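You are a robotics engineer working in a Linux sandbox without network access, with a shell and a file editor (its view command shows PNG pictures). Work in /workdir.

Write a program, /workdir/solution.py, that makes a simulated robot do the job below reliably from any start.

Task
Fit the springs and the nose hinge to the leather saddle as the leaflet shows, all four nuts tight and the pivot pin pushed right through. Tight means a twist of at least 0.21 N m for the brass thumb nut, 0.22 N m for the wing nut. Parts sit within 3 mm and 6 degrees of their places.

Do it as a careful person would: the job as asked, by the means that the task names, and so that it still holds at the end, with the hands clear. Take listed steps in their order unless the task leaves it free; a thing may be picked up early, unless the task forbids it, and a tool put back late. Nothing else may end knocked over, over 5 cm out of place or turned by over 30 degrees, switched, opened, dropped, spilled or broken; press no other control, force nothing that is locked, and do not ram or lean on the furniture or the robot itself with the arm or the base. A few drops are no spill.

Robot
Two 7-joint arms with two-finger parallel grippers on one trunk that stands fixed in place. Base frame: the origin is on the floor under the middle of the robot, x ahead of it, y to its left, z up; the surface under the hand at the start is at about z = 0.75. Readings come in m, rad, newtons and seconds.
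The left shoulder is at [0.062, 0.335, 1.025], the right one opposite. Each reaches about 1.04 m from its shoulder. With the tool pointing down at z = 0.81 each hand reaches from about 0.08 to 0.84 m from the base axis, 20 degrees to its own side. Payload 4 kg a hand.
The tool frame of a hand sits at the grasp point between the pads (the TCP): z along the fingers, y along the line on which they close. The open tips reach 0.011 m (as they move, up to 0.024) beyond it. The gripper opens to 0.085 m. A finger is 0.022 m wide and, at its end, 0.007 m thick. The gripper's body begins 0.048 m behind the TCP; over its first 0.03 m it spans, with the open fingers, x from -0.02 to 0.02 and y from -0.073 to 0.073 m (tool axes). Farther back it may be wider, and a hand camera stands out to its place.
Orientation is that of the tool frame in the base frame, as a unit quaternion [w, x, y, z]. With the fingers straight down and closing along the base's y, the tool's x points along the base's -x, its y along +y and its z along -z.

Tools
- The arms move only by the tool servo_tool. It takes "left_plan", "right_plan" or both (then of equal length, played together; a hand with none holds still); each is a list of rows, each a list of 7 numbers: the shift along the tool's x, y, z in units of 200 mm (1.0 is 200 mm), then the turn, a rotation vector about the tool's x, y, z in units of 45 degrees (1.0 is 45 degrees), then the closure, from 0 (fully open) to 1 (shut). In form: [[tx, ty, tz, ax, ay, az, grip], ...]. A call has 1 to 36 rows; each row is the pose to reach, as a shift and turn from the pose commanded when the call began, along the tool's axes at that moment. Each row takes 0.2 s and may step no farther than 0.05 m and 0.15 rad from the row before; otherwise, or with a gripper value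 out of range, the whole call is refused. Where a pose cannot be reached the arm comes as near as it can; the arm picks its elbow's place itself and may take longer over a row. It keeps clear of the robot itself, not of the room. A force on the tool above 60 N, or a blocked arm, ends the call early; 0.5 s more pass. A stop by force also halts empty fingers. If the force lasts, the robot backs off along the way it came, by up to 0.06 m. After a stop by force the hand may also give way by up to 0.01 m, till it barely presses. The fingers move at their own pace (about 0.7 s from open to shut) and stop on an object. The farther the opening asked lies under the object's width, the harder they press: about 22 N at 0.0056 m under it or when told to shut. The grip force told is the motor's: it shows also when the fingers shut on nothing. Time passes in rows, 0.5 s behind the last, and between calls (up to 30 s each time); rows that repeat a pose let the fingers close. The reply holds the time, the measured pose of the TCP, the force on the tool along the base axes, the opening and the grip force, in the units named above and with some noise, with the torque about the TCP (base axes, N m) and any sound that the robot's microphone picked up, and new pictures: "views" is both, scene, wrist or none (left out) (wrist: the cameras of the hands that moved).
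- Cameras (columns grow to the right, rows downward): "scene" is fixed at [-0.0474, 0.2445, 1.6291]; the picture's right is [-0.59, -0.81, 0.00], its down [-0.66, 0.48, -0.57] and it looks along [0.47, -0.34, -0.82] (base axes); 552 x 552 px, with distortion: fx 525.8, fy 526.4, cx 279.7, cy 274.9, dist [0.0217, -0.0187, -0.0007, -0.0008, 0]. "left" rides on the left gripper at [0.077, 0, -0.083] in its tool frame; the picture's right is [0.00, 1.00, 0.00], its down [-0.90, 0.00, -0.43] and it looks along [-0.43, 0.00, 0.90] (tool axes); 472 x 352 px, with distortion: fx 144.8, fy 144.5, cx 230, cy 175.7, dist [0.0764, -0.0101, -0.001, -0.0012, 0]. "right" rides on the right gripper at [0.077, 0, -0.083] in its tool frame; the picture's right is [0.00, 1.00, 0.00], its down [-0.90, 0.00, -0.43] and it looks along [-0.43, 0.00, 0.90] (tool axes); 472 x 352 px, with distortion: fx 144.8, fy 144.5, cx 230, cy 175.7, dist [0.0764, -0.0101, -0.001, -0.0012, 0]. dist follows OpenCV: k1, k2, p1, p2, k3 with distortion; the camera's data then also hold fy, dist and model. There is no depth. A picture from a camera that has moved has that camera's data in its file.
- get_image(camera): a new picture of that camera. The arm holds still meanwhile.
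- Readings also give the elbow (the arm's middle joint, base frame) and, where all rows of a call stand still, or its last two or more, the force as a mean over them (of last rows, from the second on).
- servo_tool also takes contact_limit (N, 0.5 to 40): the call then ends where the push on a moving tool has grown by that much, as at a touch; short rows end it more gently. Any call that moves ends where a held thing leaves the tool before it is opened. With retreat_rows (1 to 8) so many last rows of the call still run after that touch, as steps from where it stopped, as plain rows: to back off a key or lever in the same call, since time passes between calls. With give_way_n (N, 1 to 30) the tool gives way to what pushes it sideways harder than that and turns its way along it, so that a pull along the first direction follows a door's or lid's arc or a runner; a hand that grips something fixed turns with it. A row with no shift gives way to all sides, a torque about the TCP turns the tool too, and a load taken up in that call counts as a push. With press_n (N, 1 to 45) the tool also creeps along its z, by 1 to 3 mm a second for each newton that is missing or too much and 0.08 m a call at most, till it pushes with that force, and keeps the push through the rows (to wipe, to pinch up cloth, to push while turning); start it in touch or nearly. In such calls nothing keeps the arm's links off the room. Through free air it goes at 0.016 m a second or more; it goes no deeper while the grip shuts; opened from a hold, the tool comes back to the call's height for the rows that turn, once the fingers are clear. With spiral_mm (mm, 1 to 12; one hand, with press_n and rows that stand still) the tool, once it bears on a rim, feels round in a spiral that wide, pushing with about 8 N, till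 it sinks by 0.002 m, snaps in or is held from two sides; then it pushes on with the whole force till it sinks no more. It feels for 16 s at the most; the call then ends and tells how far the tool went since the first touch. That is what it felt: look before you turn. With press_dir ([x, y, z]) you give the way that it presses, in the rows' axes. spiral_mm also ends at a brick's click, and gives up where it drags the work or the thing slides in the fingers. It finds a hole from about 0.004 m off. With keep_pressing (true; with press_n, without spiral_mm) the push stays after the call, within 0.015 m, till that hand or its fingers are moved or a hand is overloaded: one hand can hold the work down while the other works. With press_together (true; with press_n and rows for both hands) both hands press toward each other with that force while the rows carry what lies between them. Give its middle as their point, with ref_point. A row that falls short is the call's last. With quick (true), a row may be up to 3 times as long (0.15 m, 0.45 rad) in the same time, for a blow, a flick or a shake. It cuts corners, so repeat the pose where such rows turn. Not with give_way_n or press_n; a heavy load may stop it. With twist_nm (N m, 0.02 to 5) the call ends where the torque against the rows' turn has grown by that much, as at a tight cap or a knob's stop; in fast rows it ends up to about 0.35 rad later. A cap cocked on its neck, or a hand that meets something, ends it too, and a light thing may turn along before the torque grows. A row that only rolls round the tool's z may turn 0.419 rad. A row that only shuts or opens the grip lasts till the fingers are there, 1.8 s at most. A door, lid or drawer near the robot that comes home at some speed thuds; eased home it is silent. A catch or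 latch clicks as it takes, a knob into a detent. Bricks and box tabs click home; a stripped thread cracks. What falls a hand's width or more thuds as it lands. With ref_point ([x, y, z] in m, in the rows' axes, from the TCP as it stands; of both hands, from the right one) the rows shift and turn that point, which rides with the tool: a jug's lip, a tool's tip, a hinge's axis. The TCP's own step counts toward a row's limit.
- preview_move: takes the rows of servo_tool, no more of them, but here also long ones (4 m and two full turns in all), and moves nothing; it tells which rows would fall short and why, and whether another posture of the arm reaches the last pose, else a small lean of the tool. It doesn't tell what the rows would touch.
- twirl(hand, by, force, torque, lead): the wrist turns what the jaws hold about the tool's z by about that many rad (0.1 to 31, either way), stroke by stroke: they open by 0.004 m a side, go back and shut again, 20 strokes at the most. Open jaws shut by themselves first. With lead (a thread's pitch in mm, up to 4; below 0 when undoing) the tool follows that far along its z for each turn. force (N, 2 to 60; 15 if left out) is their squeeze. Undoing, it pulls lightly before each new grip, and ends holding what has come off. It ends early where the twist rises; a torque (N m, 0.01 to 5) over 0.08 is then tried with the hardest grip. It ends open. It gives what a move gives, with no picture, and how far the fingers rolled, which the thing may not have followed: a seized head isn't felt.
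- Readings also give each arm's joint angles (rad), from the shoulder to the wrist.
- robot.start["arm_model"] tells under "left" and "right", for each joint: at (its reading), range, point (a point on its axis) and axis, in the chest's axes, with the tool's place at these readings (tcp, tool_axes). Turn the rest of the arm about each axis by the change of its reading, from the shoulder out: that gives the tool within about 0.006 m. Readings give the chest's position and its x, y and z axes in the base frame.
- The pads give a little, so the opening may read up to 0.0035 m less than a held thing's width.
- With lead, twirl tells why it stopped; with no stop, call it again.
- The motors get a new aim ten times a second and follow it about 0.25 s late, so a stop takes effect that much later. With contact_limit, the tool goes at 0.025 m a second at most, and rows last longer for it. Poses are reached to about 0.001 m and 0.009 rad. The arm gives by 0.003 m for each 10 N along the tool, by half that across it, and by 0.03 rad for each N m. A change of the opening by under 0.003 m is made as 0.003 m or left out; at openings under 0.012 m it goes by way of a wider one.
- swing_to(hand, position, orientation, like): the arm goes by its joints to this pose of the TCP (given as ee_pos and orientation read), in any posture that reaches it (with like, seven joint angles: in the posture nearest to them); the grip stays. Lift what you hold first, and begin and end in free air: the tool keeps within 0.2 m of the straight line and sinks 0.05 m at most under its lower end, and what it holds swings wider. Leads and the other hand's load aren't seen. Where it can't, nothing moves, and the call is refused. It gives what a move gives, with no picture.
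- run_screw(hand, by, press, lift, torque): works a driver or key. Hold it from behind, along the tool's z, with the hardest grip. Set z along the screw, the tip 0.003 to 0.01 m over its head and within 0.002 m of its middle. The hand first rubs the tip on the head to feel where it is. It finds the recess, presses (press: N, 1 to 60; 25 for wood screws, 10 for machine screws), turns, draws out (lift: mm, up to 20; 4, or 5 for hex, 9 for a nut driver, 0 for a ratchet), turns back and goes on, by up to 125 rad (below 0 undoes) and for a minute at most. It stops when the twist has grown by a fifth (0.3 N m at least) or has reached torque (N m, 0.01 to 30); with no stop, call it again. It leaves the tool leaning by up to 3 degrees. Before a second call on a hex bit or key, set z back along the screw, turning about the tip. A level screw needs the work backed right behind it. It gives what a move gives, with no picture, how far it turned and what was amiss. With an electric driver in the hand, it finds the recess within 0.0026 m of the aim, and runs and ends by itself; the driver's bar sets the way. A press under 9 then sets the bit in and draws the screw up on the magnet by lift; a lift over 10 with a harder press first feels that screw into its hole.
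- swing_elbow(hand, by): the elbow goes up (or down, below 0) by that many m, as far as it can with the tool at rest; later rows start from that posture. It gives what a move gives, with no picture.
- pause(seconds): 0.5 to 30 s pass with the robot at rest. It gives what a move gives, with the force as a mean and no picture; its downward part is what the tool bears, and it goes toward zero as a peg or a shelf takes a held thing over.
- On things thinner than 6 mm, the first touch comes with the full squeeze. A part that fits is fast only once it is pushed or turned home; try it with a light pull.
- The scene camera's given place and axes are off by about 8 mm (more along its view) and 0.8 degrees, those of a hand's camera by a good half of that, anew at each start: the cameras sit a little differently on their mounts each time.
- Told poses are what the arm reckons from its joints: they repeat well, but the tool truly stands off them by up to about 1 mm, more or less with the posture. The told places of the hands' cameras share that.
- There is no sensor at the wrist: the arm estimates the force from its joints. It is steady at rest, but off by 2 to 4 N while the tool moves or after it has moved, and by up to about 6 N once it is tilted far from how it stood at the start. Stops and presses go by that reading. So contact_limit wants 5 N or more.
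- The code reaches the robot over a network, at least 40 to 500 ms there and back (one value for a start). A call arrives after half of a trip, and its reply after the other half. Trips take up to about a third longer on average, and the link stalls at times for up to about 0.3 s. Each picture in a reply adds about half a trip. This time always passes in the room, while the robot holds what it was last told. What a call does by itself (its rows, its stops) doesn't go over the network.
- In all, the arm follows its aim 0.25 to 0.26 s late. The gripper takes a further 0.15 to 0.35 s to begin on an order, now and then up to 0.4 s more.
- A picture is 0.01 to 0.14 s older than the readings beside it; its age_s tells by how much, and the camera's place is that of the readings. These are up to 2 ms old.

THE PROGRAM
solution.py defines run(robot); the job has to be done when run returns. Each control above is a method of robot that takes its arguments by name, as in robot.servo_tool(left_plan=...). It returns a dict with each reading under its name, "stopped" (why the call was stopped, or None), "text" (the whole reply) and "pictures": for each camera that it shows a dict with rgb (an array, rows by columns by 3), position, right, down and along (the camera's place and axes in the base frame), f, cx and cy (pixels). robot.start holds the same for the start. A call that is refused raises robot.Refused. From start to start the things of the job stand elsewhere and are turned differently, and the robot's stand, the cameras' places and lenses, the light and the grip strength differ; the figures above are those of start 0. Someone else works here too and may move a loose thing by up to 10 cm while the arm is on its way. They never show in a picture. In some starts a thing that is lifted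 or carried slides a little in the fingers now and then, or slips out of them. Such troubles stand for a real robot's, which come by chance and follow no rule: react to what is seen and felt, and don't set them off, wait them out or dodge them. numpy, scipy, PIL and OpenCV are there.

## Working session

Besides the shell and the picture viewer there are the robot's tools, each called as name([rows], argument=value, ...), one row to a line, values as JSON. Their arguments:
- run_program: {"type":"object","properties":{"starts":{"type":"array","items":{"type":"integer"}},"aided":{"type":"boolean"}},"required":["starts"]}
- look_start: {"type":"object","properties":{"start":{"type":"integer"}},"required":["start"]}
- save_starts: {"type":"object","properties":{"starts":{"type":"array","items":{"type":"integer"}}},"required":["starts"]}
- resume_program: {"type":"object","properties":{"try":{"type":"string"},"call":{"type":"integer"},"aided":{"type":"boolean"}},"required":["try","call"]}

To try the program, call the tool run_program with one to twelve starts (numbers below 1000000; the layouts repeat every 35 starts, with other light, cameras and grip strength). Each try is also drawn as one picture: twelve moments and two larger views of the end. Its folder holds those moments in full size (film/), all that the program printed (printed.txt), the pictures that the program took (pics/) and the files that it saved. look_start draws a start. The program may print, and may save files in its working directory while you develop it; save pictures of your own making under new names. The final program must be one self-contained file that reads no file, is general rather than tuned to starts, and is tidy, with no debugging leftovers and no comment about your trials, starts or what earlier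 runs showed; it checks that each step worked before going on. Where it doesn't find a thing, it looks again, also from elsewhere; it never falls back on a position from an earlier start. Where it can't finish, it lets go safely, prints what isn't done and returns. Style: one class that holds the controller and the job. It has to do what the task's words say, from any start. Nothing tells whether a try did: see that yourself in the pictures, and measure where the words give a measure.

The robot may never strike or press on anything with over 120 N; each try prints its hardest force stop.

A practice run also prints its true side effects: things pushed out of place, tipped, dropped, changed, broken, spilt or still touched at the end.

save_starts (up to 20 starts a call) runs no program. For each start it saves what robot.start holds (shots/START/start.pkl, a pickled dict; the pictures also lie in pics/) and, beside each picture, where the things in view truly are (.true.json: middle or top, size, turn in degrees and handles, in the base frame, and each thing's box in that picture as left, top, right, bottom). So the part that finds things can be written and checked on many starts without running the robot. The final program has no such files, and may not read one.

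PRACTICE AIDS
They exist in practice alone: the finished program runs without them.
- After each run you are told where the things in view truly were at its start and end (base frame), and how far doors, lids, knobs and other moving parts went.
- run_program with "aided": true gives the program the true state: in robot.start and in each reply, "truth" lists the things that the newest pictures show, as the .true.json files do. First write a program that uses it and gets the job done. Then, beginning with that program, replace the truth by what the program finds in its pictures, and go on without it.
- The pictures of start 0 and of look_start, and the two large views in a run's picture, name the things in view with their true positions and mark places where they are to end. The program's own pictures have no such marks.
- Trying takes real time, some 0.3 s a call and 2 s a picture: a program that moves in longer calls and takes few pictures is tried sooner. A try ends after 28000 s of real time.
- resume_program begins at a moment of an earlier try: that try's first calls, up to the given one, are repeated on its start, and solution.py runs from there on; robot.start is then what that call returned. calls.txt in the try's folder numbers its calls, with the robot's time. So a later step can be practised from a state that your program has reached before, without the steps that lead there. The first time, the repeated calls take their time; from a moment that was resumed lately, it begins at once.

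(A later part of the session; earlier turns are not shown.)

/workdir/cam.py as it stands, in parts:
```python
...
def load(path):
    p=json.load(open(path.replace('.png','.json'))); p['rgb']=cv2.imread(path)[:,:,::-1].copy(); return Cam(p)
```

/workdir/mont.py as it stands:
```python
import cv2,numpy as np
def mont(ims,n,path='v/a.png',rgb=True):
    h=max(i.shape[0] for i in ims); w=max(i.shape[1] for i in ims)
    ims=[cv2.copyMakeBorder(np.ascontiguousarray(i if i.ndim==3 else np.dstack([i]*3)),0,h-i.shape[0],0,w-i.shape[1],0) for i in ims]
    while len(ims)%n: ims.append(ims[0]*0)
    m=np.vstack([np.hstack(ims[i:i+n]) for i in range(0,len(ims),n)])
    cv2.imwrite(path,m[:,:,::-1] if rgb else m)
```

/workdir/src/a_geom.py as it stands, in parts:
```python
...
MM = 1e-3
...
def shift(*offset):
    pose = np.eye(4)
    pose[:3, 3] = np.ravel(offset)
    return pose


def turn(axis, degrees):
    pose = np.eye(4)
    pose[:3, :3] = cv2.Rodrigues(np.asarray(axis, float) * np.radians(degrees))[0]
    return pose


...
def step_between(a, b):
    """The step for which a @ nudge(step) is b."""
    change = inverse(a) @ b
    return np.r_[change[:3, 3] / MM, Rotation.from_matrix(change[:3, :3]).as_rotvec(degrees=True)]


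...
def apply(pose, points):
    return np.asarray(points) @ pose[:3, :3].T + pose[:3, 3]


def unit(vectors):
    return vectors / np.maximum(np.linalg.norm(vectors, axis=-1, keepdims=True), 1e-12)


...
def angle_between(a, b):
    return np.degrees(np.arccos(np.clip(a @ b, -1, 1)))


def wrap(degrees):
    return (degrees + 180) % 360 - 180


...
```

View /workdir/v/a.png

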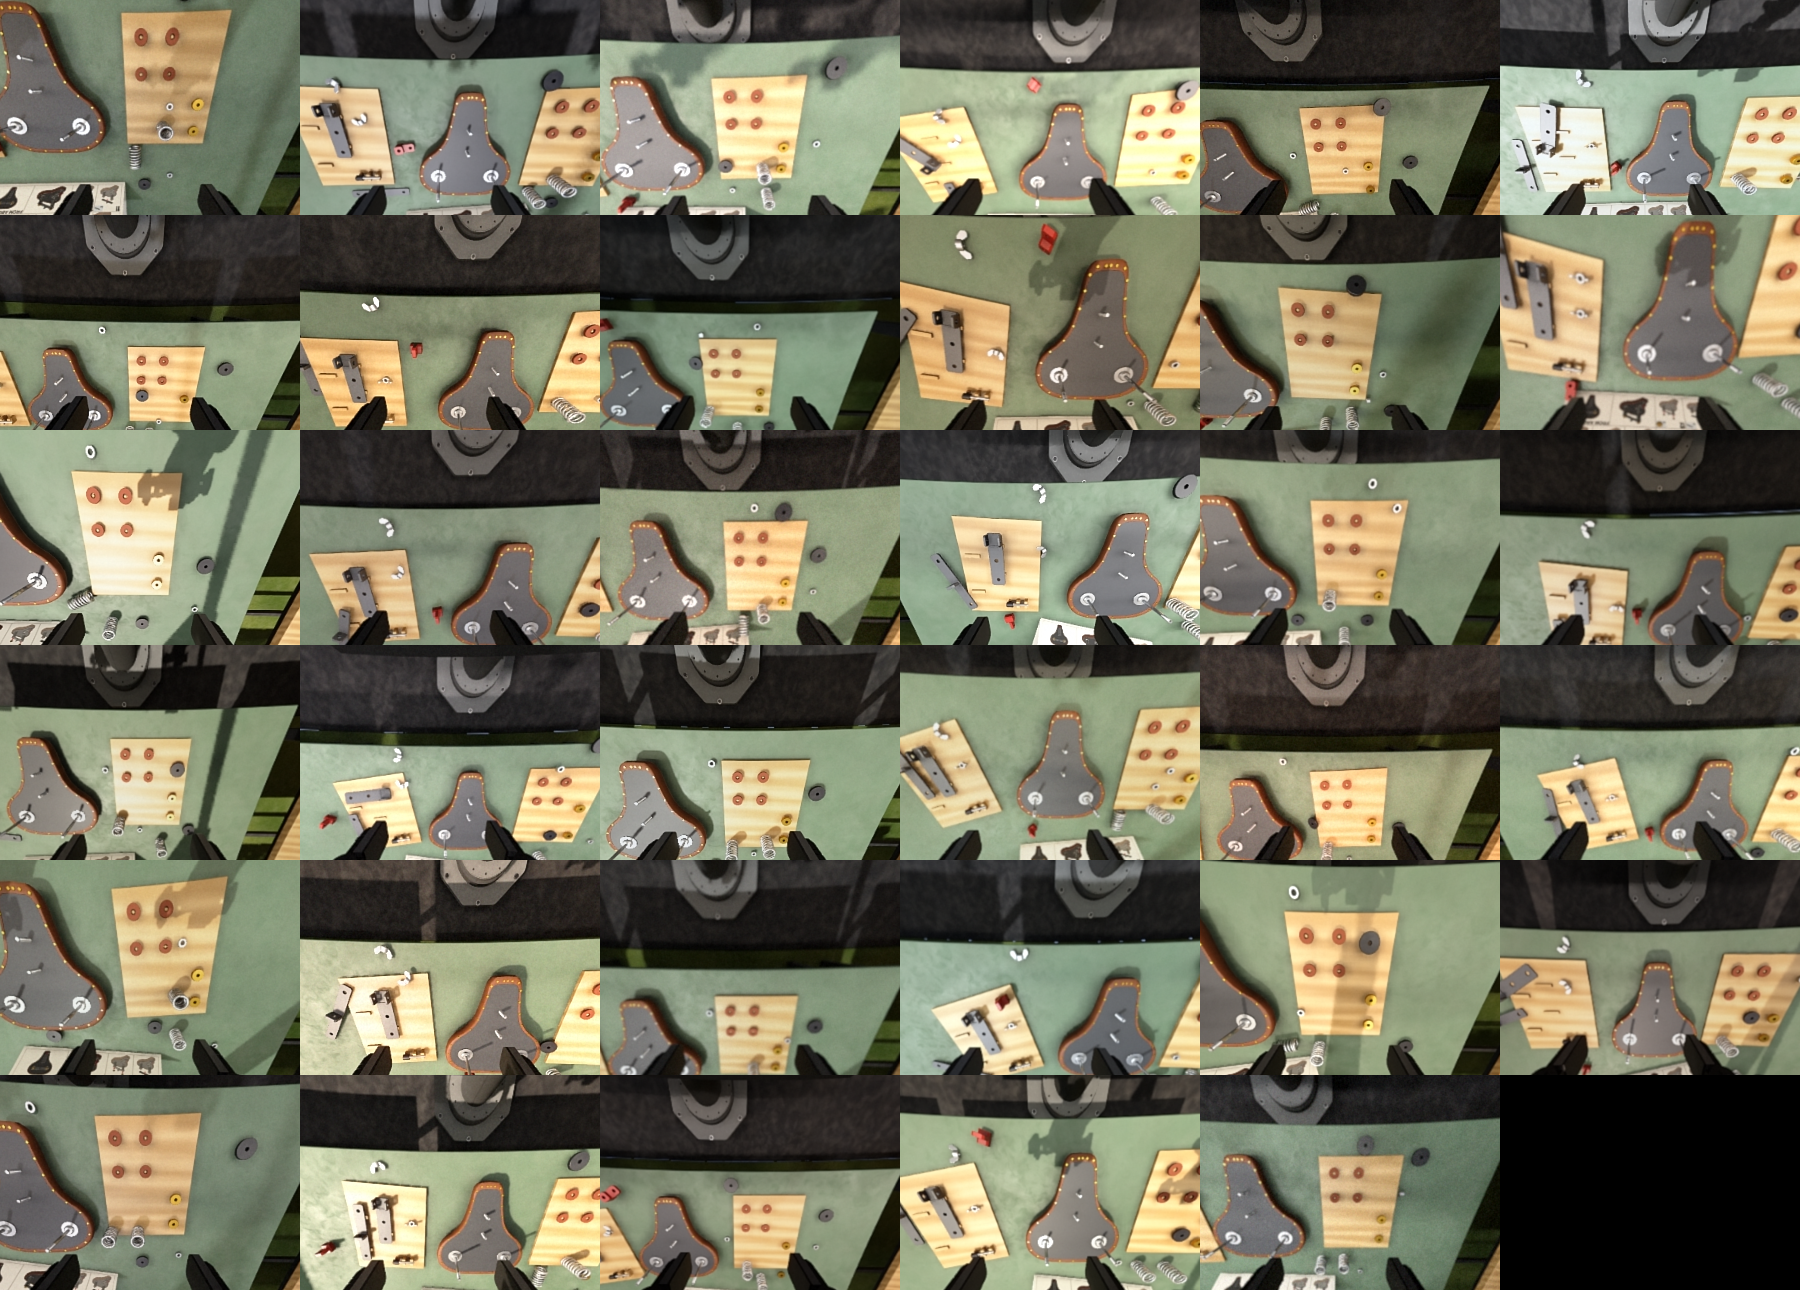

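```bash
cd /workdir && cat > lib1.py <<'E'
import pickle
np.set_printoptions(suppress=True,linewidth=200,precision=2)
FLIP=turn(X,180)
SIDE={'left':1,'right':-1}
def tool(p,yaw,tilt=0,roll=0): return shift(p)@turn(Z,yaw)@turn(Y,tilt)@turn(X,roll)@FLIP
def posture(hand,T):
    s=SIDE[hand]; S=np.array([0.06,0.33*s,1.025]); W=T[:3,3]-0.3095*T[:3,2]; d=np.linalg.norm(W-S); a,b=0.4208,0.3143
    if not 0.26<d<0.725: return None
    u=(W-S)/d; up=unit(Z-u*u[2]); al=(a*a-b*b+d*d)/(2*d); best=None
    for sw in range(-30,76,15):
        E=S+u*al+np.sqrt(a*a-al*al)*apply(turn(u,-s*sw),up); U,F=unit(E-S),unit(W-E); h=unit(np.cross(U,F))
        q123=Rotation.from_matrix(np.c_[np.cross(h,U),h,U]).as_euler('ZYZ',degrees=True)
        if abs(q123[2])>90: q123=np.array([wrap(q123[0]+180),-q123[1],wrap(q123[2]+180)])
        q567=Rotation.from_matrix(np.c_[np.cross(h,F),h,F].T@T[:3,:3]*[-1,-1,1]).as_euler('ZYZ',degrees=True)
        q=np.r_[q123,angle_between(U,F),q567]*[-s,1,s,1,s,1,s]
        if abs(q[5])>110 or abs(q[6])>165 or abs(q[4])>165: continue
        c=abs(sw-10)+3*max(0,30-q[5])
        if best is None or c<best[0]: best=c,q
    return None if best is None else best[1]
class B:
    def __init__(s,robot):
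        s.r=robot; s.last=robot.start; s.w={h:0.085 for h in SIDE}; s.cmd={h:s.pose(h) for h in SIDE}; s.shots=[]
    def pose(s,h):
        T=shift(s.last[h+'_ee_pos']); T[:3,:3]=Rotation.from_quat(s.last[h+'_orientation'],scalar_first=True).as_matrix(); return T
    def log(s,h,tag):
        r=s.last; extra=[l for l in r['text'].split('\n') if not l.startswith(('left_','right_','chest','clock','left joints','right joints'))]
        P=s.pose(h); e=step_between(s.cmd[h],P)
        print(f"{r['clock']} {tag} p",P[:3,3]*1e3,'e',e.round(1),'F',r[h+'_contact_force'],'M',r[h+'_moment'],'w',round(r[h+'_grip_width']*1e3,1),r[h+'_gripper_force'],r['stopped'] or '',extra or '')
        for c,p in (r.get('pictures') or {}).items():
            if c in SIDE: s.shots.append(dict(p,hand=c,tag=tag,pose=s.pose(c),width=r[c+'_grip_width'],truth=r.get('truth'))); pickle.dump(s.shots,open('shots.pkl','wb'))
    def rows(s,h,T,mm=45,deg=8):
        st=step_between(s.cmd[h],T); n=int(max(1,np.ceil(np.linalg.norm(st[:3])/mm),np.ceil(np.linalg.norm(st[3:])/deg)))
        return [[float(v) for v in st*i/n/[200,200,200,45,45,45]]+[float(np.clip(1-s.w[h]/0.085,0,1))] for i in range(1,n+1)]
    def go(s,h,T=None,w=None,tag='go',hold=0,mm=45,deg=8,views='none',**kw):
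        if T is None: T=s.cmd[h]
        if w is not None: s.w[h]=w
        rows=s.rows(h,T,mm,deg); rows+=rows[-1:]*hold
        s.last=s.r.servo_tool(**{h+'_plan':rows},views=views,**kw); s.cmd[h]=T; s.log(h,tag)
        if s.last['stopped'] or 'press_n' in kw: s.cmd[h]=s.pose(h)
        return s.last
    def swing(s,h,T):
        q=posture(h,T); s.last=s.r.swing_to(hand=h,position=T[:3,3].tolist(),orientation=Rotation.from_matrix(T[:3,:3]).as_quat(scalar_first=True).tolist(),like=np.radians(q).tolist())
        s.cmd[h]=T; s.log(h,'swing'); print('   q',q.round(),np.degrees(s.last[h+'_joint angles']).round())
    def pic(s,h,tag):
        r=s.r.get_image(camera=h); s.last={**s.last,**r}; s.log(h,tag)
    def truth(s,name,near=None):
        l=[t for t in s.last.get('truth') or [] if name in t['name']]
        if near is not None and l: l=[min(l,key=lambda t:np.linalg.norm(np.array(t['centre'])-near))]
        print('   TRUTH',[(t['name'],t['centre'],t['yaw'],t['tilt']) for t in l]); return l
E
cat src/a_geom.py lib1.py > solution.py; cat >> solution.py <<'E'
def run(robot):
    b=B(robot); h='right'
    print(robot.preview_move(right_plan=[[0,0,1,0,0,0,0],[-3,0,1,0,0,0,0],[0,0,1,0,0,-4,0]]))
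    print(robot.preview_move(right_plan=[[0,0,1,0,0,0,0]]))
    b.swing('left',tool([0.35,0.35,1.0],-90))
    p=np.array([0.36,-0.29,0.80])
    b.swing(h,tool(p+[0,0,.08],90))
    for i in range(3): b.go(h,tag='zero')
    b.last=robot.pause(seconds=1); b.log(h,'pause')
    r=robot.get_image(camera=h); print(r.keys(),r['text'][:200])
    b.go(h,tool(p,90)); b.go(h,tag='zero')
    for d in (0.3,0.6,0.9,0.6,0.3,0): b.go(h,tool(p+[d*MM,0,0],90),tag='small')
    for w,tilt in ((0.085,0),(0.045,0),(0.028,0),(0.0,0),(0.045,-50),(0.045,30)):
        b.go(h,tool([0.36,-0.29,0.785],90,tilt),w=w,hold=3)
        b.go(h,tool([0.36,-0.29,0.755],90,tilt),contact_limit=5,mm=1,tag='touch')
        b.go(h,tag='zero',hold=1)
        b.go(h,shift(0,0,0.001)@b.cmd[h],tag='up1',hold=2)
        b.go(h,shift(0,0,0.001)@b.cmd[h],tag='up1',hold=2)
        b.go(h,shift(0,0,0.01)@b.cmd[h],tag='up10',hold=2)
    print('\n'*2500)
E
```

```text
(no output)
```

run_program(starts=[0], aided=true)

```text
start 0: the program ran to its end; ended at 98 s after 53 calls; force stops 0; side effects: none; picture: runs/006_start0/film.png
truly, at the start (base frame, m): coil spring middle [0.655, 0.037, 0.769], turned -90.0 degrees; spring cup middle [0.761, 0.066, 0.757], turned -172.0 degrees; thick leather washer middle [0.44, 0.12, 0.77], turned -90.0 degrees; coil spring middle [0.565, 0.114, 0.794], turned 123.0 degrees; spring cup middle [0.299, 0.14, 0.757], turned 141.0 degrees; thick leather washer middle [0.44, 0.055, 0.77], turned -90.0 degrees; spring cross bar middle [0.473, -0.56, 0.783], turned -11.0 degrees; thick leather washer middle [0.375, 0.12, 0.77], turned -90.0 degrees; hinge spacer middle [0.511, 0.128, 0.765], turned 155.0 degrees; thick leather washer middle [0.375, 0.055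, 0.77], turned -90.0 degrees; hinge spacer middle [0.726, 0.149, 0.755], turned 16.0 degrees; nose hinge middle [0.493, -0.477, 0.782], turned -86.0 degrees; pivot block middle [0.622, -0.35, 0.787], turned -1.0 degrees; pivot pin middle [0.623, -0.413, 0.78], turned -86.0 degrees; brass thumb nut middle [0.575, 0.197, 0.767], turned -90.0 degrees; brass thumb nut middle [0.507, 0.197, 0.767], turned -90.0 degrees
truly, at the end (base frame, m): coil spring middle [0.655, 0.037, 0.769], turned -90.0 degrees; spring cup middle [0.761, 0.066, 0.757], turned -172.0 degrees; thick leather washer middle [0.44, 0.12, 0.77], turned -90.0 degrees; coil spring middle [0.565, 0.114, 0.794], turned 123.0 degrees; spring cup middle [0.299, 0.14, 0.757], turned 141.0 degrees; thick leather washer middle [0.44, 0.055, 0.77], turned -90.0 degrees; spring cross bar middle [0.473, -0.56, 0.783], turned -11.0 degrees; thick leather washer middle [0.375, 0.12, 0.77], turned -90.0 degrees; hinge spacer middle [0.511, 0.128, 0.765], turned 155.0 degrees; thick leather washer middle [0.375, 0.055, 0.77], turned -90.0 degrees; hinge spacer middle [0.726, 0.149, 0.755], turned 16.0 degrees; nose hinge middle [0.493, -0.477, 0.782], turned -86.0 degrees; pivot block middle [0.622, -0.35, 0.787], turned -1.0 degrees; pivot pin middle [0.623, -0.413, 0.78], turned -86.0 degrees; brass thumb nut middle [0.575, 0.197, 0.767], turned -90.0 degrees; brass thumb nut middle [0.507, 0.197, 0.767], turned -90.0 degrees
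```

```bash
cd /workdir && cat > last.sh <<'E'
#!/bin/bash
d=$(ls -d runs/* | tail -1); echo $d; grep -v '^$' $d/printed.txt | tr -s ' '
E
chmod +x last.sh; ./last.sh
```

```text
runs/006_start0
{'stopped': None, 'text': 'right hand would fall short: row 2, 3 (row 2: joint 4, 7 at its end (1 is at the shoulder); short by 0.281 m and 0.0 rad; another posture of the arm reaches the last pose)', 'right hand would fall short': 'row 2, 3 (row 2: joint 4, 7 at its end (1 is at the shoulder); short by 0.281 m and 0.0 rad; another posture of the arm reaches the last pose)', 'truth': [{'name': 'coil spring', 'centre': [0.655, 0.037, 0.769], 'size': [0.038, 0.038, 0.068], 'yaw': -90.0, 'tilt': 90, 'foot_top_z': [0.744, 0.794]}, {'name': 'spring cup', 'centre': [0.761, 0.066, 0.757], 'size': [0.042, 0.042, 0.014], 'yaw': -172.0, 'tilt': 0, 'foot_top_z': [0.75, 0.764]}, {'name': 'thick leather washer', 'centre': [0.44, 0.12, 0.77], 'size': [0.028, 0.028, 0.006], 'yaw': -90.0, 'tilt': 0, 'foot_top_z': [0.767, 0.773]}, {'name': 'coil spring', 'centre': [0.565, 0.114, 0.794], 'size': [0.038, 0.038, 0.068], 'yaw': 123.0, 'tilt': 0, 'foot_top_z': [0.76, 0.828]}, {'name': 'spring cup', 'centre': [0.299, 0.14, 0.757], 'size': [0.042, 0.042, 0.014], 'yaw': 141.0, 'tilt': 0, 'foot_top_z': [0.75, 0.764]}, {'name': 'thick leather washer', 'centre': [0.44, 0.055, 0.77], 'size': [0.028, 0.028, 0.006], 'yaw': -90.0, 'tilt': 0, 'foot_top_z': [0.767, 0.773]}, {'name': 'spring cross bar', 'centre': [0.473, -0.56, 0.783], 'size': [0.188, 0.028, 0.032], 'yaw': -11.0, 'tilt': 5, 'foot_top_z': [0.759, 0.807]}, {'name': 'thick leather washer', 'centre': [0.375, 0.12, 0.77], 'size': [0.028, 0.028, 0.006], 'yaw': -90.0, 'tilt': 0, 'foot_top_z': [0.767, 0.773]}, {'name': 'hinge spacer', 'centre': [0.511,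 0.128, 0.765], 'size': [0.018, 0.018, 0.011], 'yaw': 155.0, 'tilt': 0, 'foot_top_z': [0.76, 0.771]}, {'name': 'thick leather washer', 'centre': [0.375, 0.055, 0.77], 'size': [0.028, 0.028, 0.006], 'yaw': -90.0, 'tilt': 0, 'foot_top_z': [0.767, 0.773]}, {'name': 'hinge spacer', 'centre': [0.726, 0.149, 0.755], 'size': [0.018, 0.018, 0.011], 'yaw': 16.0, 'tilt': 0, 'foot_top_z': [0.75, 0.761]}, {'name': 'nose hinge', 'centre': [0.493, -0.477, 0.782], 'size': [0.038, 0.145, 0.028], 'yaw': -86.0, 'tilt': 0, 'foot_top_z': [0.768, 0.796]}, {'name': 'pivot block', 'centre': [0.622, -0.35, 0.787], 'size': [0.027, 0.024, 0.054], 'yaw': -1.0, 'tilt': 0, 'foot_top_z': [0.76, 0.814]}, {'name': 'pivot pin', 'centre': [0.623, -0.413, 0.78], 'size': [0.068, 0.017, 0.017], 'yaw': -86.0, 'tilt': 0, 'foot_top_z': [0.771, 0.789]}, {'name': 'brass thumb nut', 'centre': [0.575, 0.197, 0.767], 'size': [0.028, 0.028, 0.015], 'yaw': -90.0, 'tilt': 0, 'foot_top_z': [0.76, 0.775]}, {'name': 'brass thumb nut', 'centre': [0.507, 0.197, 0.767], 'size': [0.028, 0.028, 0.015], 'yaw': -90.0, 'tilt': 0, 'foot_top_z': [0.76, 0.775]}], 'pictures': {}}
{'stopped': None, 'text': 'every row is in reach', 'every row is in reach': '', 'truth': [{'name': 'coil spring', 'centre': [0.655, 0.037, 0.769], 'size': [0.038, 0.038, 0.068], 'yaw': -90.0, 'tilt': 90, 'foot_top_z': [0.744, 0.794]}, {'name': 'spring cup', 'centre': [0.761, 0.066, 0.757], 'size': [0.042, 0.042, 0.014], 'yaw': -172.0, 'tilt': 0, 'foot_top_z': [0.75, 0.764]}, {'name': 'thick leather washer', 'centre': [0.44, 0.12, 0.77], 'size': [0.028, 0.028, 0.006], 'yaw': -90.0, 'tilt': 0, 'foot_top_z': [0.767, 0.773]}, {'name': 'coil spring', 'centre': [0.565, 0.114, 0.794], 'size': [0.038, 0.038, 0.068], 'yaw': 123.0, 'tilt': 0, 'foot_top_z': [0.76, 0.828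]}, {'name': 'spring cup', 'centre': [0.299, 0.14, 0.757], 'size': [0.042, 0.042, 0.014], 'yaw': 141.0, 'tilt': 0, 'foot_top_z': [0.75, 0.764]}, {'name': 'thick leather washer', 'centre': [0.44, 0.055, 0.77], 'size': [0.028, 0.028, 0.006], 'yaw': -90.0, 'tilt': 0, 'foot_top_z': [0.767, 0.773]}, {'name': 'spring cross bar', 'centre': [0.473, -0.56, 0.783], 'size': [0.188, 0.028, 0.032], 'yaw': -11.0, 'tilt': 5, 'foot_top_z': [0.759, 0.807]}, {'name': 'thick leather washer', 'centre': [0.375, 0.12, 0.77], 'size': [0.028, 0.028, 0.006], 'yaw': -90.0, 'tilt': 0, 'foot_top_z': [0.767, 0.773]}, {'name': 'hinge spacer', 'centre': [0.511, 0.128, 0.765], 'size': [0.018, 0.018, 0.011], 'yaw': 155.0, 'tilt': 0, 'foot_top_z': [0.76, 0.771]}, {'name': 'thick leather washer', 'centre': [0.375, 0.055, 0.77], 'size': [0.028, 0.028, 0.006], 'yaw': -90.0, 'tilt': 0, 'foot_top_z': [0.767, 0.773]}, {'name': 'hinge spacer', 'centre': [0.726, 0.149, 0.755], 'size': [0.018, 0.018, 0.011], 'yaw': 16.0, 'tilt': 0, 'foot_top_z': [0.75, 0.761]}, {'name': 'nose hinge', 'centre': [0.493, -0.477, 0.782], 'size': [0.038, 0.145, 0.028], 'yaw': -86.0, 'tilt': 0, 'foot_top_z': [0.768, 0.796]}, {'name': 'pivot block', 'centre': [0.622, -0.35, 0.787], 'size': [0.027, 0.024, 0.054], 'yaw': -1.0, 'tilt': 0, 'foot_top_z': [0.76, 0.814]}, {'name': 'pivot pin', 'centre': [0.623, -0.413, 0.78], 'size': [0.068, 0.017, 0.017], 'yaw': -86.0, 'tilt': 0, 'foot_top_z': [0.771, 0.789]}, {'name': 'brass thumb nut', 'centre': [0.575, 0.197, 0.767], 'size': [0.028, 0.028, 0.015], 'yaw': -90.0, 'tilt': 0, 'foot_top_z': [0.76, 0.775]}, {'name': 'brass thumb nut', 'centre': [0.507, 0.197, 0.767], 'size': [0.028, 0.028, 0.015], 'yaw': -90.0, 'tilt': 0, 'foot_top_z': [0.76, 0.775]}], 'pictures': {}}
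6.0 swing p [ 350.2 350.1 1000.2] e [-0.1 -0.2 -0.2 0. 0.2 0.2] F [0.7, 0.5, 0.8] M [-0.04, 0.11, 0.1] w 85.1 0.0 
 q [-83. 11. -90. 115. 12. 66. 78.] [-76. 12. -81. 113. 13. 66. 79.]
11.1 swing p [ 360.2 -290.5 880.1] e [-0.5 0.2 -0.1 0. 0. -0.3] F [0.4, 0.7, 1.3] M [-0.16, -0.03, -0.13] w 85.1 0.0 
 q [-29. 19. -45. 126. 20. 42. 60.] [-28. 20. -44. 125. 21. 42. 60.]
12.1 zero p [ 360.4 -290.4 880.2] e [-0.4 0.4 -0.2 0. 0. -0.3] F [0.4, 0.6, 1.4] M [-0.16, -0.03, -0.13] w 85.1 0.0 
13.1 zero p [ 360.4 -290.4 880.1] e [-0.4 0.4 -0.1 0. 0. -0.3] F [0.5, 0.6, 1.5] M [-0.16, -0.02, -0.13] w 85.1 0.1 
14.2 zero p [ 360.4 -290.4 880.2] e [-0.4 0.4 -0.2 0. 0. -0.3] F [0.4, 0.7, 1.5] M [-0.16, -0.02, -0.13] w 85.1 0.1 
16.0 pause p [ 360.4 -290.4 880.2] e [-0.4 0.4 -0.2 0. 0. -0.3] F [0.5, 0.7, 1.4] M [-0.16, -0.01, -0.13] w 85.1 0.0 
dict_keys(['stopped', 'text', 'taken', 'truth', 'pictures']) taken
17.8 go p [ 359.9 -290.2 800. ] e [-0.2 -0.1 0. 0.1 0.1 -0.2] F [0.1, -0.5, 1.3] M [0.1, -0.04, 0.12] w 85.1 0.0 
18.8 zero p [ 359.7 -290.1 800.3] e [-0.1 -0.3 -0.3 0. 0. -0.3] F [-0.3, -0.1, 1.3] M [0.03, -0.14, 0.15] w 85.1 0.1 
19.8 small p [ 359.7 -290.1 800.3] e [-0.1 -0.6 -0.3 0. 0. -0.3] F [-0.2, -0.2, 1.2] M [0.04, -0.11, 0.15] w 85.1 0.0 
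20.9 small p [ 360.8 -290. 800. ] e [ 0. 0.2 0. 0. 0. -0.3] F [-0.3, -0.5, 2.1] M [0.12, -0.15, 0.02] w 85.1 0.0 
21.9 small p [ 360.8 -290. 800.1] e [ 0. -0.1 -0.1 0. 0. -0.3] F [-0.3, -0.5, 2.1] M [0.12, -0.16, 0.02] w 85.1 0.1 
23.0 small p [ 360.8 -290. 800.1] e [ 0. 0.2 -0.1 0. 0. -0.3] F [-0.4, -0.5, 2.0] M [0.13, -0.15, 0.03] w 85.1 0.1 
24.0 small p [ 360.8 -290. 800.1] e [ 0. 0.5 -0.1 0. 0. -0.3] F [-0.4, -0.5, 2.1] M [0.12, -0.16, 0.03] w 85.1 0.1 
25.0 small p [ 360.1 -290.2 800.3] e [-0.2 0.1 -0.3 0. 0. -0.3] F [-0.8, -0.2, 1.7] M [0.11, -0.19, 0.11] w 85.1 0.2 
26.7 go p [ 359.6 -289.6 784.9] e [ 0.4 -0.4 0.1 0. 0. -0.3] F [-0.4, 0.4, 1.9] M [-0.08, -0.06, 0.05] w 85.1 0.0 
33.3 touch p [ 360.1 -289.6 760.5] e [ 0.4 0.1 -5.5 0. 0. -0.3] F [0.2, 2.0, 1.3] M [-0.3, 0.06, 0.05] w 85.1 0.7 stopped in row 28 (right hand): the force on the tool changed by as much as was asked; the commanded pose now lies on the row's line, as far along as the tool got ["stopped in row 28 (right hand): the force on the tool changed by as much as was asked; the commanded pose now lies on the row's line, as far along as the tool got"]
34.5 zero p [ 360.2 -289.7 760.5] e [-0.1 0.1 0. 0. 0. 0. ] F [0.3, 1.9, 1.0] M [-0.3, 0.07, 0.06] w 85.1 0.2 
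35.9 up1 p [ 360.2 -289.6 761.7] e [-0. 0.1 -0.2 0. 0. 0. ] F [0.9, 1.6, 1.0] M [-0.21, 0.09, -0.03] w 85.1 0.0 
37.4 up1 p [ 360.3 -289.8 762.9] e [-0.2 0.2 -0.4 0. 0. 0. ] F [0.4, 1.7, 1.5] M [-0.22, 0.02, -0.11] w 85.1 0.0 
38.9 up10 p [ 359.8 -289.7 772.4] e [-0.1 -0.3 0.1 0. 0. 0. ] F [0.3, 0.4, 0.2] M [0.03, 0.0, -0.18] w 85.1 0.0 
40.5 go p [ 359.7 -290.4 785.6] e [-0.4 -0.3 -0.6 0. -0. 0.2] F [-0.4, 0.2, 0.8] M [-0.08, -0.01, -0.22] w 45.2 0.1 
44.6 touch p [ 359.5 -290.4 771.4] e [ -0.4 -0.5 -16.4 0. -0. 0.2] F [0.4, -0.6, 3.0] M [-0.02, -0.02, -0.09] w 45.2 0.0 stopped in row 16 (right hand): the force on the tool changed by as much as was asked; the commanded pose now lies on the row's line, as far along as the tool got ["stopped in row 16 (right hand): the force on the tool changed by as much as was asked; the commanded pose now lies on the row's line, as far along as the tool got"]
45.8 zero p [ 359.7 -290.4 771.5] e [ 0. 0.2 -0.1 0. 0. 0. ] F [0.5, -0.7, 2.7] M [-0.02, -0.03, -0.1] w 45.2 0.1 
47.3 up1 p [ 359.7 -290.4 772.5] e [ 0. 0.2 -0.1 0. 0. 0. ] F [0.5, -0.3, 1.9] M [-0.09, 0.03, -0.15] w 45.2 0.1 
48.7 up1 p [ 359.7 -290.5 773.7] e [-0.1 0.2 -0.3 0. 0. 0. ] F [0.7, -0.1, 1.7] M [-0.1, 0.05, -0.18] w 45.2 0.1 
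50.1 up10 p [ 359.6 -290.4 783.4] e [0. 0.1 0. 0. 0. 0. ] F [0.9, -1.5, 0.3] M [0.08, 0.17, -0.2] w 45.2 0.0 
51.8 go p [ 360.1 -289.7 785.2] e [ 0.3 0.1 -0.2 0. -0. 0.2] F [1.3, -1.2, 0.5] M [-0.05, 0.19, -0.17] w 28.5 0.0 
55.5 touch p [ 360.4 -289.6 773.7] e [ 0.4 0.4 -18.7 0. -0. 0.2] F [0.9, 0.8, 3.1] M [-0.09, 0.01, -0.02] w 28.5 0.1 stopped in row 14 (right hand): the force on the tool changed by as much as was asked; the commanded pose now lies on the row's line, as far along as the tool got ["stopped in row 14 (right hand): the force on the tool changed by as much as was asked; the commanded pose now lies on the row's line, as far along as the tool got"]
56.8 zero p [ 360.5 -289.7 773.7] e [-0.1 0.1 0. 0. 0. 0. ] F [0.9, 0.5, 2.6] M [-0.08, 0.01, -0.02] w 28.5 0.1 
58.2 up1 p [ 360.6 -289.7 774.6] e [-0.1 0.2 0.1 0. 0. 0. ] F [1.3, 0.0, 2.3] M [0.01, 0.04, -0.11] w 28.5 0.1 
59.7 up1 p [ 360.5 -289.7 775.7] e [-0.1 0.1 0. 0. 0. 0. ] F [1.4, -0.2, 1.9] M [0.04, 0.07, -0.22] w 28.5 0.1 
61.1 up10 p [ 360.4 -289.9 785.3] e [-0.3 0. 0.4 0. 0. 0. ] F [1.1, 0.4, 0.4] M [-0.17, 0.13, -0.15] w 28.5 0.1 
62.9 go p [ 360.2 -289.9 785.2] e [ 0.1 0.2 -0.2 0. -0. 0.2] F [1.0, 0.5, 0.4] M [-0.19, 0.11, -0.15] w 0.0 16.3 
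66.7 touch p [ 359.9 -290.5 773.8] e [ -0.5 -0.1 -18.8 0. -0. 0.2] F [-0.3, 0.8, 1.6] M [-0.09, 0.01, 0.15] w 0.0 16.0 stopped in row 15 (right hand): the force on the tool changed by as much as was asked; the commanded pose now lies on the row's line, as far along as the tool got ["stopped in row 15 (right hand): the force on the tool changed by as much as was asked; the commanded pose now lies on the row's line, as far along as the tool got"]
67.9 zero p [ 360.1 -290.6 773.8] e [-0.1 0.2 0. 0. 0. 0. ] F [-0.1, 0.7, 1.0] M [-0.1, 0.01, 0.15] w 0.0 16.0 
69.4 up1 p [ 360.1 -290.7 775.1] e [-0.2 0.2 -0.3 0. 0. 0. ] F [-0.1, 0.6, 0.9] M [-0.08, -0.01, 0.0] w 0.0 16.9 
70.8 up1 p [ 360.2 -290.6 775.7] e [-0.1 0.3 0.1 0. 0. 0. ] F [-0.5, 0.6, 1.3] M [-0.06, -0.02, -0.01] w 0.0 16.6 
72.2 up10 p [ 360.2 -290.6 785.8] e [-0.1 0.3 0. 0. 0. 0. ] F [0.2, -1.1, 1.0] M [0.13, -0.1, -0.09] w 0.0 15.9 
75.1 go p [ 360. -290. 785.2] e [ 0.2 0. -0.1 0.2 0. -0.1] F [3.6, -2.5, -1.7] M [0.33, 0.35, 0.47] w 44.8 0.1 
79.1 touch p [ 360.4 -289.9 772.4] e [ 13.4 0.4 -11.1 0.2 0. -0.1] F [5.1, -2.7, -0.3] M [0.12, 0.51, 0.7] w 44.8 0.1 stopped in row 16 (right hand): the force on the tool changed by as much as was asked; the commanded pose now lies on the row's line, as far along as the tool got ["stopped in row 16 (right hand): the force on the tool changed by as much as was asked; the commanded pose now lies on the row's line, as far along as the tool got"]
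80.4 zero p [ 360.3 -289.9 772.4] e [ 0. -0.1 0. 0. 0. 0. ] F [4.9, -2.7, -0.5] M [0.14, 0.5, 0.68] w 44.8 0.0 
81.9 up1 p [ 360.2 -290. 773.5] e [ 0. -0.2 -0.1 0. 0. 0. ] F [5.3, -2.4, -1.4] M [0.14, 0.55, 0.66] w 44.8 0.0 
83.3 up1 p [ 360.2 -290. 774.6] e [ 0.1 -0.2 -0.2 0. 0. 0. ] F [5.3, -2.3, -1.1] M [0.06, 0.66, 0.63] w 44.8 0.0 
84.8 up10 p [ 360.2 -289.5 784.1] e [ 0. -0.2 0.5 0. -0.1 0. ] F [4.3, -0.8, -1.2] M [0.08, 0.43, 0.44] w 44.8 0.1 
88.4 go p [ 359.8 -289.7 785.2] e [ 0.2 -0.2 -0.3 0.1 -0.1 0.1] F [0.1, -0.7, 0.2] M [0.08, -0.03, -0.26] w 44.8 0.1 
92.1 touch p [ 359.9 -289.9 774.2] e [ -9.5 -0.1 -16.7 0.1 -0.1 0.1] F [-0.3, 1.0, 0.6] M [-0.1, -0.2, 0.05] w 44.8 0.1 stopped in row 14 (right hand): the force on the tool changed by as much as was asked; the commanded pose now lies on the row's line, as far along as the tool got ["stopped in row 14 (right hand): the force on the tool changed by as much as was asked; the commanded pose now lies on the row's line, as far along as the tool got"]
93.3 zero p [ 359.9 -290. 774.2] e [-0.1 0. 0.1 0. 0. 0. ] F [-0.3, 1.0, 0.3] M [-0.1, -0.19, 0.05] w 44.8 0.1 
94.8 up1 p [ 360.1 -289.9 775.5] e [-0.1 0.2 -0.3 0. 0. 0. ] F [-0.2, 1.5, -0.3] M [-0.2, -0.24, 0.05] w 44.8 0.1 
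96.2 up1 p [ 360. -289.9 776.2] e [ 0. 0.1 -0. 0. 0. 0. ] F [-0.2, 0.4, -0.7] M [-0.13, -0.17, 0.04] w 44.8 0.0 
97.7 up10 p [ 359.7 -289.9 786.2] e [-0. -0.2 0. 0. 0. 0. ] F [-1.4, 0.1, 0.1] M [-0.12, -0.25, 0.03] w 44.8 0.1 
```

```bash
cd /workdir
sed -i "s/r\['stopped'\] or '',extra or '')/[x[:220].replace('the force on the tool changed by as much as was asked; the commanded pose now lies on the row\\\\'s line, as far along as the tool got','TOUCH') for x in extra] or '')/" lib1.py
cat >> lib1.py <<'E'
def ext(w): return (24.4-55+np.sqrt(55**2-((w*1e3-12)/2)**2))*MM
E
cat src/a_geom.py lib1.py > solution.py; cat >> solution.py <<'E'
def run(robot):
    b=B(robot); h='left'
    b.swing('right',tool([0.35,-0.5,1.0],90))
    b.swing(h,tool([0.44,0.055,0.87],-90))
    e=ext(0.027)
    b.go(h,tool([0.44,0.055,0.766+e],-90),w=0.042,hold=1,views='wrist',tag='pre')
    b.go(h,w=0.0,views='wrist',tag='grip')
    b.go(h,tool([0.44,0.055,0.87],-90),views='wrist',tag='lift')
    S=np.array([0.4771,-0.1698,0.828+e])
    b.go(h,tool(S+[0,0,0.01],-90),hold=1,views='wrist',tag='over'); b.truth('washer',S)
    for dx,dy in ((0,0),(1,0),(-1,0),(0,1),(0,-1),(2,0),(-2,0),(0,2),(0,-2),(0,3.5)):
        P=S+[dx*MM,dy*MM,0]
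        b.go(h,tool(P+[0,0,0.005],-90),tag=f'{dx,dy}')
        b.go(h,tool(P+[0,0,-0.012],-90),contact_limit=5,mm=1,tag='  down',views='wrist'); b.truth('washer',S)
        b.go(h,tool(P+[0,0,0.005],-90),tag='  up')
    P=S+[0.002,0.002,0]
    b.go(h,tool(P+[0,0,0.002],-90))
    b.go(h,hold=4,press_n=8,spiral_mm=4,tag='spiral',views='wrist'); b.truth('washer',S)
    print('\n'*2500)
E
```

```text
(no output)
```

run_program(starts=[0], aided=true)

```text
start 0: the program ran to its end; ended at 86 s after 38 calls; force stops 1, the hardest at 60 N; side effects: seat pad1 is still touched; picture: runs/007_start0/film.png
truly, at the start (base frame, m): coil spring middle [0.655, 0.037, 0.769], turned -90.0 degrees; spring cup middle [0.761, 0.066, 0.757], turned -172.0 degrees; thick leather washer middle [0.44, 0.12, 0.77], turned -90.0 degrees; coil spring middle [0.565, 0.114, 0.794], turned 123.0 degrees; spring cup middle [0.299, 0.14, 0.757], turned 141.0 degrees; thick leather washer middle [0.44, 0.055, 0.77], turned -90.0 degrees; spring cross bar middle [0.473, -0.56, 0.783], turned -11.0 degrees; thick leather washer middle [0.375, 0.12, 0.77], turned -90.0 degrees; hinge spacer middle [0.511, 0.128, 0.765], turned 155.0 degrees; thick leather washer middle [0.375, 0.055, 0.77], turned -90.0 degrees; hinge spacer middle [0.726, 0.149, 0.755], turned 16.0 degrees; nose hinge middle [0.493, -0.477, 0.782], turned -86.0 degrees; pivot block middle [0.622, -0.35, 0.787], turned -1.0 degrees; pivot pin middle [0.623, -0.413, 0.78], turned -86.0 degrees; brass thumb nut middle [0.575, 0.197, 0.767], turned -90.0 degrees; brass thumb nut middle [0.507, 0.197, 0.767], turned -90.0 degrees
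truly, at the end (base frame, m): spring cup middle [0.761, 0.066, 0.757], turned -172.0 degrees; spring cup middle [0.299, 0.14, 0.757], turned 141.0 degrees; thick leather washer middle [0.477, -0.171, 0.8], turned -90.0 degrees; spring cross bar middle [0.473, -0.56, 0.783], turned -11.0 degrees; thick leather washer middle [0.375, 0.055, 0.77], turned -90.0 degrees; hinge spacer middle [0.726, 0.149, 0.755], turned 16.0 degrees; nose hinge middle [0.493, -0.477, 0.782], turned -86.0 degrees; pivot block middle [0.622, -0.35, 0.787], turned -1.0 degrees; pivot pin middle [0.623, -0.413, 0.78], turned -86.0 degrees; brass thumb nut middle [0.575, 0.197, 0.767], turned -90.0 degrees; wing nut middle [0.381, -0.399, 0.768], turned -77.0 degrees; wing nut middle [0.433, -0.376, 0.768], turned -86.0 degrees; leather saddle middle [0.483, -0.17, 0.824], turned -90.0 degrees; peg board middle [0.475, 0.125, 0.76], turned -90.0 degrees; rib board middle [0.527, -0.464, 0.765], turned -86.0 degrees; leaflet middle [0.853, -0.21, 0.883], turned -90.0 degrees
```

```bash
cd /workdir && ./last.sh | grep -v ' up p' | sed -e 's/M \[[^]]*\]//'
```

```text
runs/007_start0
2.7 swing p [ 349.6 -500.7 999.7] e [-0.7 -0.4 0.3 -0.2 0.1 -0. ] F [-0.3, 1.0, 1.8]  w 85.1 0.0 
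 q [-82. 13. -62. 108. 12. 66. 106.] [-80. 14. -60. 107. 14. 66. 106.]
9.0 swing p [440.2 54.7 870.2] e [ 0.3 -0.2 -0.2 -0.1 -0.1 0.2] F [1.3, 0.2, -0.9]  w 85.1 0.1 
 q [ 19. 35. -26. 97. 18. 52. 38.] [ 20. 35. -24. 96. 17. 53. 39.]
11.0 pre p [440. 55.2 790. ] e [-0.2 0. -0.1 -0.2 -0.1 0.2] F [-0.6, -0.7, 0.1]  w 42.6 0.0 
13.0 grip p [440.1 55.1 790.2] e [-0.1 -0.1 -0.3 -0.2 -0.1 0.2] F [-0.6, -0.7, 0.3]  w 28.1 21.9 
14.6 lift p [439.7 54.7 870.6] e [ 0.3 0.3 -0.6 -0.2 -0.1 0.2] F [0.9, 1.4, -0.2]  w 28.1 21.1 
17.0 over p [ 476.7 -169.3 861.5] e [-0.5 0.4 0.4 0. -0. 0.2] F [1.1, -1.1, -1.5]  w 28.1 21.6 
 TRUTH [('thick leather washer', [0.477, -0.17, 0.841], -90.0, 0)]
18.2 (0, 0) p [ 477.2 -169.5 857.1] e [-0.3 -0.1 -0.2 0.2 -0. 0.2] F [1.7, 1.0, -0.5]  w 28.1 21.8 
22.7 down p [ 477. -169.8 839.9] e [ 0. 0.1 -0. 0. -0. 0.2] F [0.9, -0.4, 0.6]  w 28.1 21.6 
 TRUTH [('thick leather washer', [0.477, -0.17, 0.82], -90.0, 0)]
24.9 (1, 0) p [ 478.6 -169.6 856.8] e [-0.2 -0.5 0.1 0.1 0.1 0.2] F [1.6, -0.5, 0.3]  w 28.1 21.8 
28.1 down p [ 477.6 -169.8 849.3] e [ 0. 0.5 -9.4 0. -0. 0.2] F [-1.1, -0.2, 0.2]  w 28.1 22.1 ['stopped in row 11 (left hand): TOUCH']
 TRUTH [('thick leather washer', [0.478, -0.17, 0.829], -90.0, 0)]
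30.3 (-1, 0) p [ 476.9 -170. 857.2] e [ 0.2 -0.8 -0.3 0. -0. 0.2] F [0.7, 0.4, -1.6]  w 28.1 21.7 
34.7 down p [ 476.6 -170.1 839.8] e [ 0.3 -0.5 0.1 0. -0. 0.2] F [-0.1, -0.6, -0.4]  w 28.1 22.1 
 TRUTH [('thick leather washer', [0.476, -0.17, 0.82], -90.0, 0)]
37.1 (0, 1) p [ 477.1 -169.1 857.3] e [ 0.3 0. -0.4 0.1 0.1 0.2] F [1.3, -0.1, 0.7]  w 28.1 21.7 
41.6 down p [ 477.2 -169. 840.2] e [ 0.2 -0.1 -0.3 0.1 0.1 0.2] F [0.5, -1.2, 1.9]  w 28.1 21.6 
 TRUTH [('thick leather washer', [0.477, -0.169, 0.82], -90.0, 0)]
43.9 (0, -1) p [ 477.6 -170.4 857.4] e [-0.4 -0.5 -0.5 0. -0. 0.2] F [1.8, -0.4, -0.7]  w 28.1 21.8 
47.0 down p [ 477.7 -170.5 849.8] e [-0.3 -0.6 -9.9 0. -0. 0.2] F [0.6, 1.0, 0.8]  w 28.1 22.2 ['stopped in row 11 (left hand): TOUCH']
 TRUTH [('thick leather washer', [0.478, -0.171, 0.83], -90.0, 0)]
49.2 (2, 0) p [ 479.3 -169.9 857.7] e [ 0.1 -0.2 -0.8 0. 0.2 -0.4] F [0.2, 0.2, 0.8]  w 28.1 21.4 
52.5 down p [ 479.1 -170.3 850.5] e [ 0.5 0. -10.6 0. 0. -0.4] F [-0.2, 2.1, 0.3]  w 28.1 21.7 ['stopped in row 12 (left hand): TOUCH']
 TRUTH [('thick leather washer', [0.479, -0.171, 0.831], -89.0, 0)]
54.8 (-2, 0) p [ 475.3 -169.8 856.5] e [ 0. -0.2 0.4 0.1 0.1 0.2] F [0.3, -0.3, -1.0]  w 28.1 21.8 
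58.0 down p [ 475. -169.5 850.5] e [ -0.3 0.1 -10.6 0. 0.2 0.2] F [1.6, -1.3, 0.4]  w 28.1 21.6 ['stopped in row 11 (left hand): TOUCH']
 TRUTH [('thick leather washer', [0.475, -0.17, 0.83], -90.0, 0)]
60.2 (0, 2) p [ 477.2 -168.2 856.6] e [ 0.4 -0.1 0.3 0. 0.2 0.2] F [-0.1, 1.6, -1.3]  w 28.1 21.9 
63.2 down p [ 477.3 -167.8 850.3] e [ 0. -0.2 -10.4 0. -0. 0.2] F [-0.5, 0.7, 1.4]  w 28.1 21.8 ['stopped in row 10 (left hand): TOUCH']
 TRUTH [('thick leather washer', [0.477, -0.168, 0.83], -90.0, 1)]
65.5 (0, -2) p [ 476.9 -172. 857.3] e [ 0.2 0.2 -0.4 0. 0. -0.4] F [0.0, 0.5, -1.1]  w 28.1 22.0 
68.7 down p [ 476.9 -172.3 850.3] e [ 0.5 0.2 -10.4 0. 0. -0.4] F [1.1, 0.1, 0.2]  w 28.1 22.0 ['stopped in row 12 (left hand): TOUCH']
 TRUTH [('thick leather washer', [0.477, -0.172, 0.831], -89.0, 0)]
71.0 (0, 3.5) p [ 477.2 -166.1 857.3] e [-0.2 -0.1 -0.4 0. 0.2 0.1] F [0.5, 0.6, -1.1]  w 28.1 21.6 
74.1 down p [ 476.9 -165.9 850.4] e [ -0.4 0.2 -10.5 0. -0. 0.1] F [2.3, 1.2, 0.1]  w 28.1 21.7 ['stopped in row 11 (left hand): TOUCH']
 TRUTH [('thick leather washer', [0.477, -0.166, 0.83], -90.0, 0)]
76.4 go p [ 479.6 -167.9 853.5] e [ 0.1 -0.5 0.4 0. -0. 0.1] F [1.3, -1.3, -0.1]  w 28.1 21.8 
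85.2 spiral p [ 477.5 -170.7 820. ] e [ 2.9 1.6 33.9 -0.3 -0.2 0.3] F [1.7, -1.4, 0.5]  w 28.1 21.3 ['the left tool went since the first touch: [-0.0021, -0.0024, -0.0303]', 'stops so far: 1, the hardest at 60 N', 'stopped in row 5 (left hand): the force on the tool passed its limit at 60 N (the readings are from after the stop); the commanded pose is now the measured one']
 TRUTH [('thick leather washer', [0.477, -0.171, 0.8], -90.0, 2)]
```

```bash
cd /workdir
python3 - <<'E'
import pickle
S=pickle.load(open('runs/007_start0/shots.pkl','rb'))
for t in S[-1]['truth'][-6:]: print(t)
from mont import *
mont([cv2.resize(S[i]['rgb'][150:260,170:290],None,fx=3,fy=3,interpolation=cv2.INTER_CUBIC) for i in (0,1,3,5,13)],5)
E
```

```text
{'name': 'hinge spacer', 'centre': [0.726, 0.149, 0.755], 'size': [0.018, 0.018, 0.011], 'yaw': 16.0, 'tilt': 0, 'foot_top_z': [0.75, 0.761]}
{'name': 'nose hinge', 'centre': [0.493, -0.477, 0.782], 'size': [0.038, 0.145, 0.028], 'yaw': -86.0, 'tilt': 0, 'foot_top_z': [0.768, 0.796]}
{'name': 'pivot block', 'centre': [0.622, -0.35, 0.787], 'size': [0.027, 0.024, 0.054], 'yaw': -1.0, 'tilt': 0, 'foot_top_z': [0.76, 0.814]}
{'name': 'pivot pin', 'centre': [0.623, -0.413, 0.78], 'size': [0.068, 0.017, 0.017], 'yaw': -86.0, 'tilt': 0, 'foot_top_z': [0.771, 0.789]}
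{'name': 'brass thumb nut', 'centre': [0.575, 0.197, 0.767], 'size': [0.028, 0.028, 0.015], 'yaw': -90.0, 'tilt': 0, 'foot_top_z': [0.76, 0.775]}
{'name': 'brass thumb nut', 'centre': [0.507, 0.197, 0.767], 'size': [0.028, 0.028, 0.015], 'yaw': -90.0, 'tilt': 0, 'foot_top_z': [0.76, 0.775]}
```

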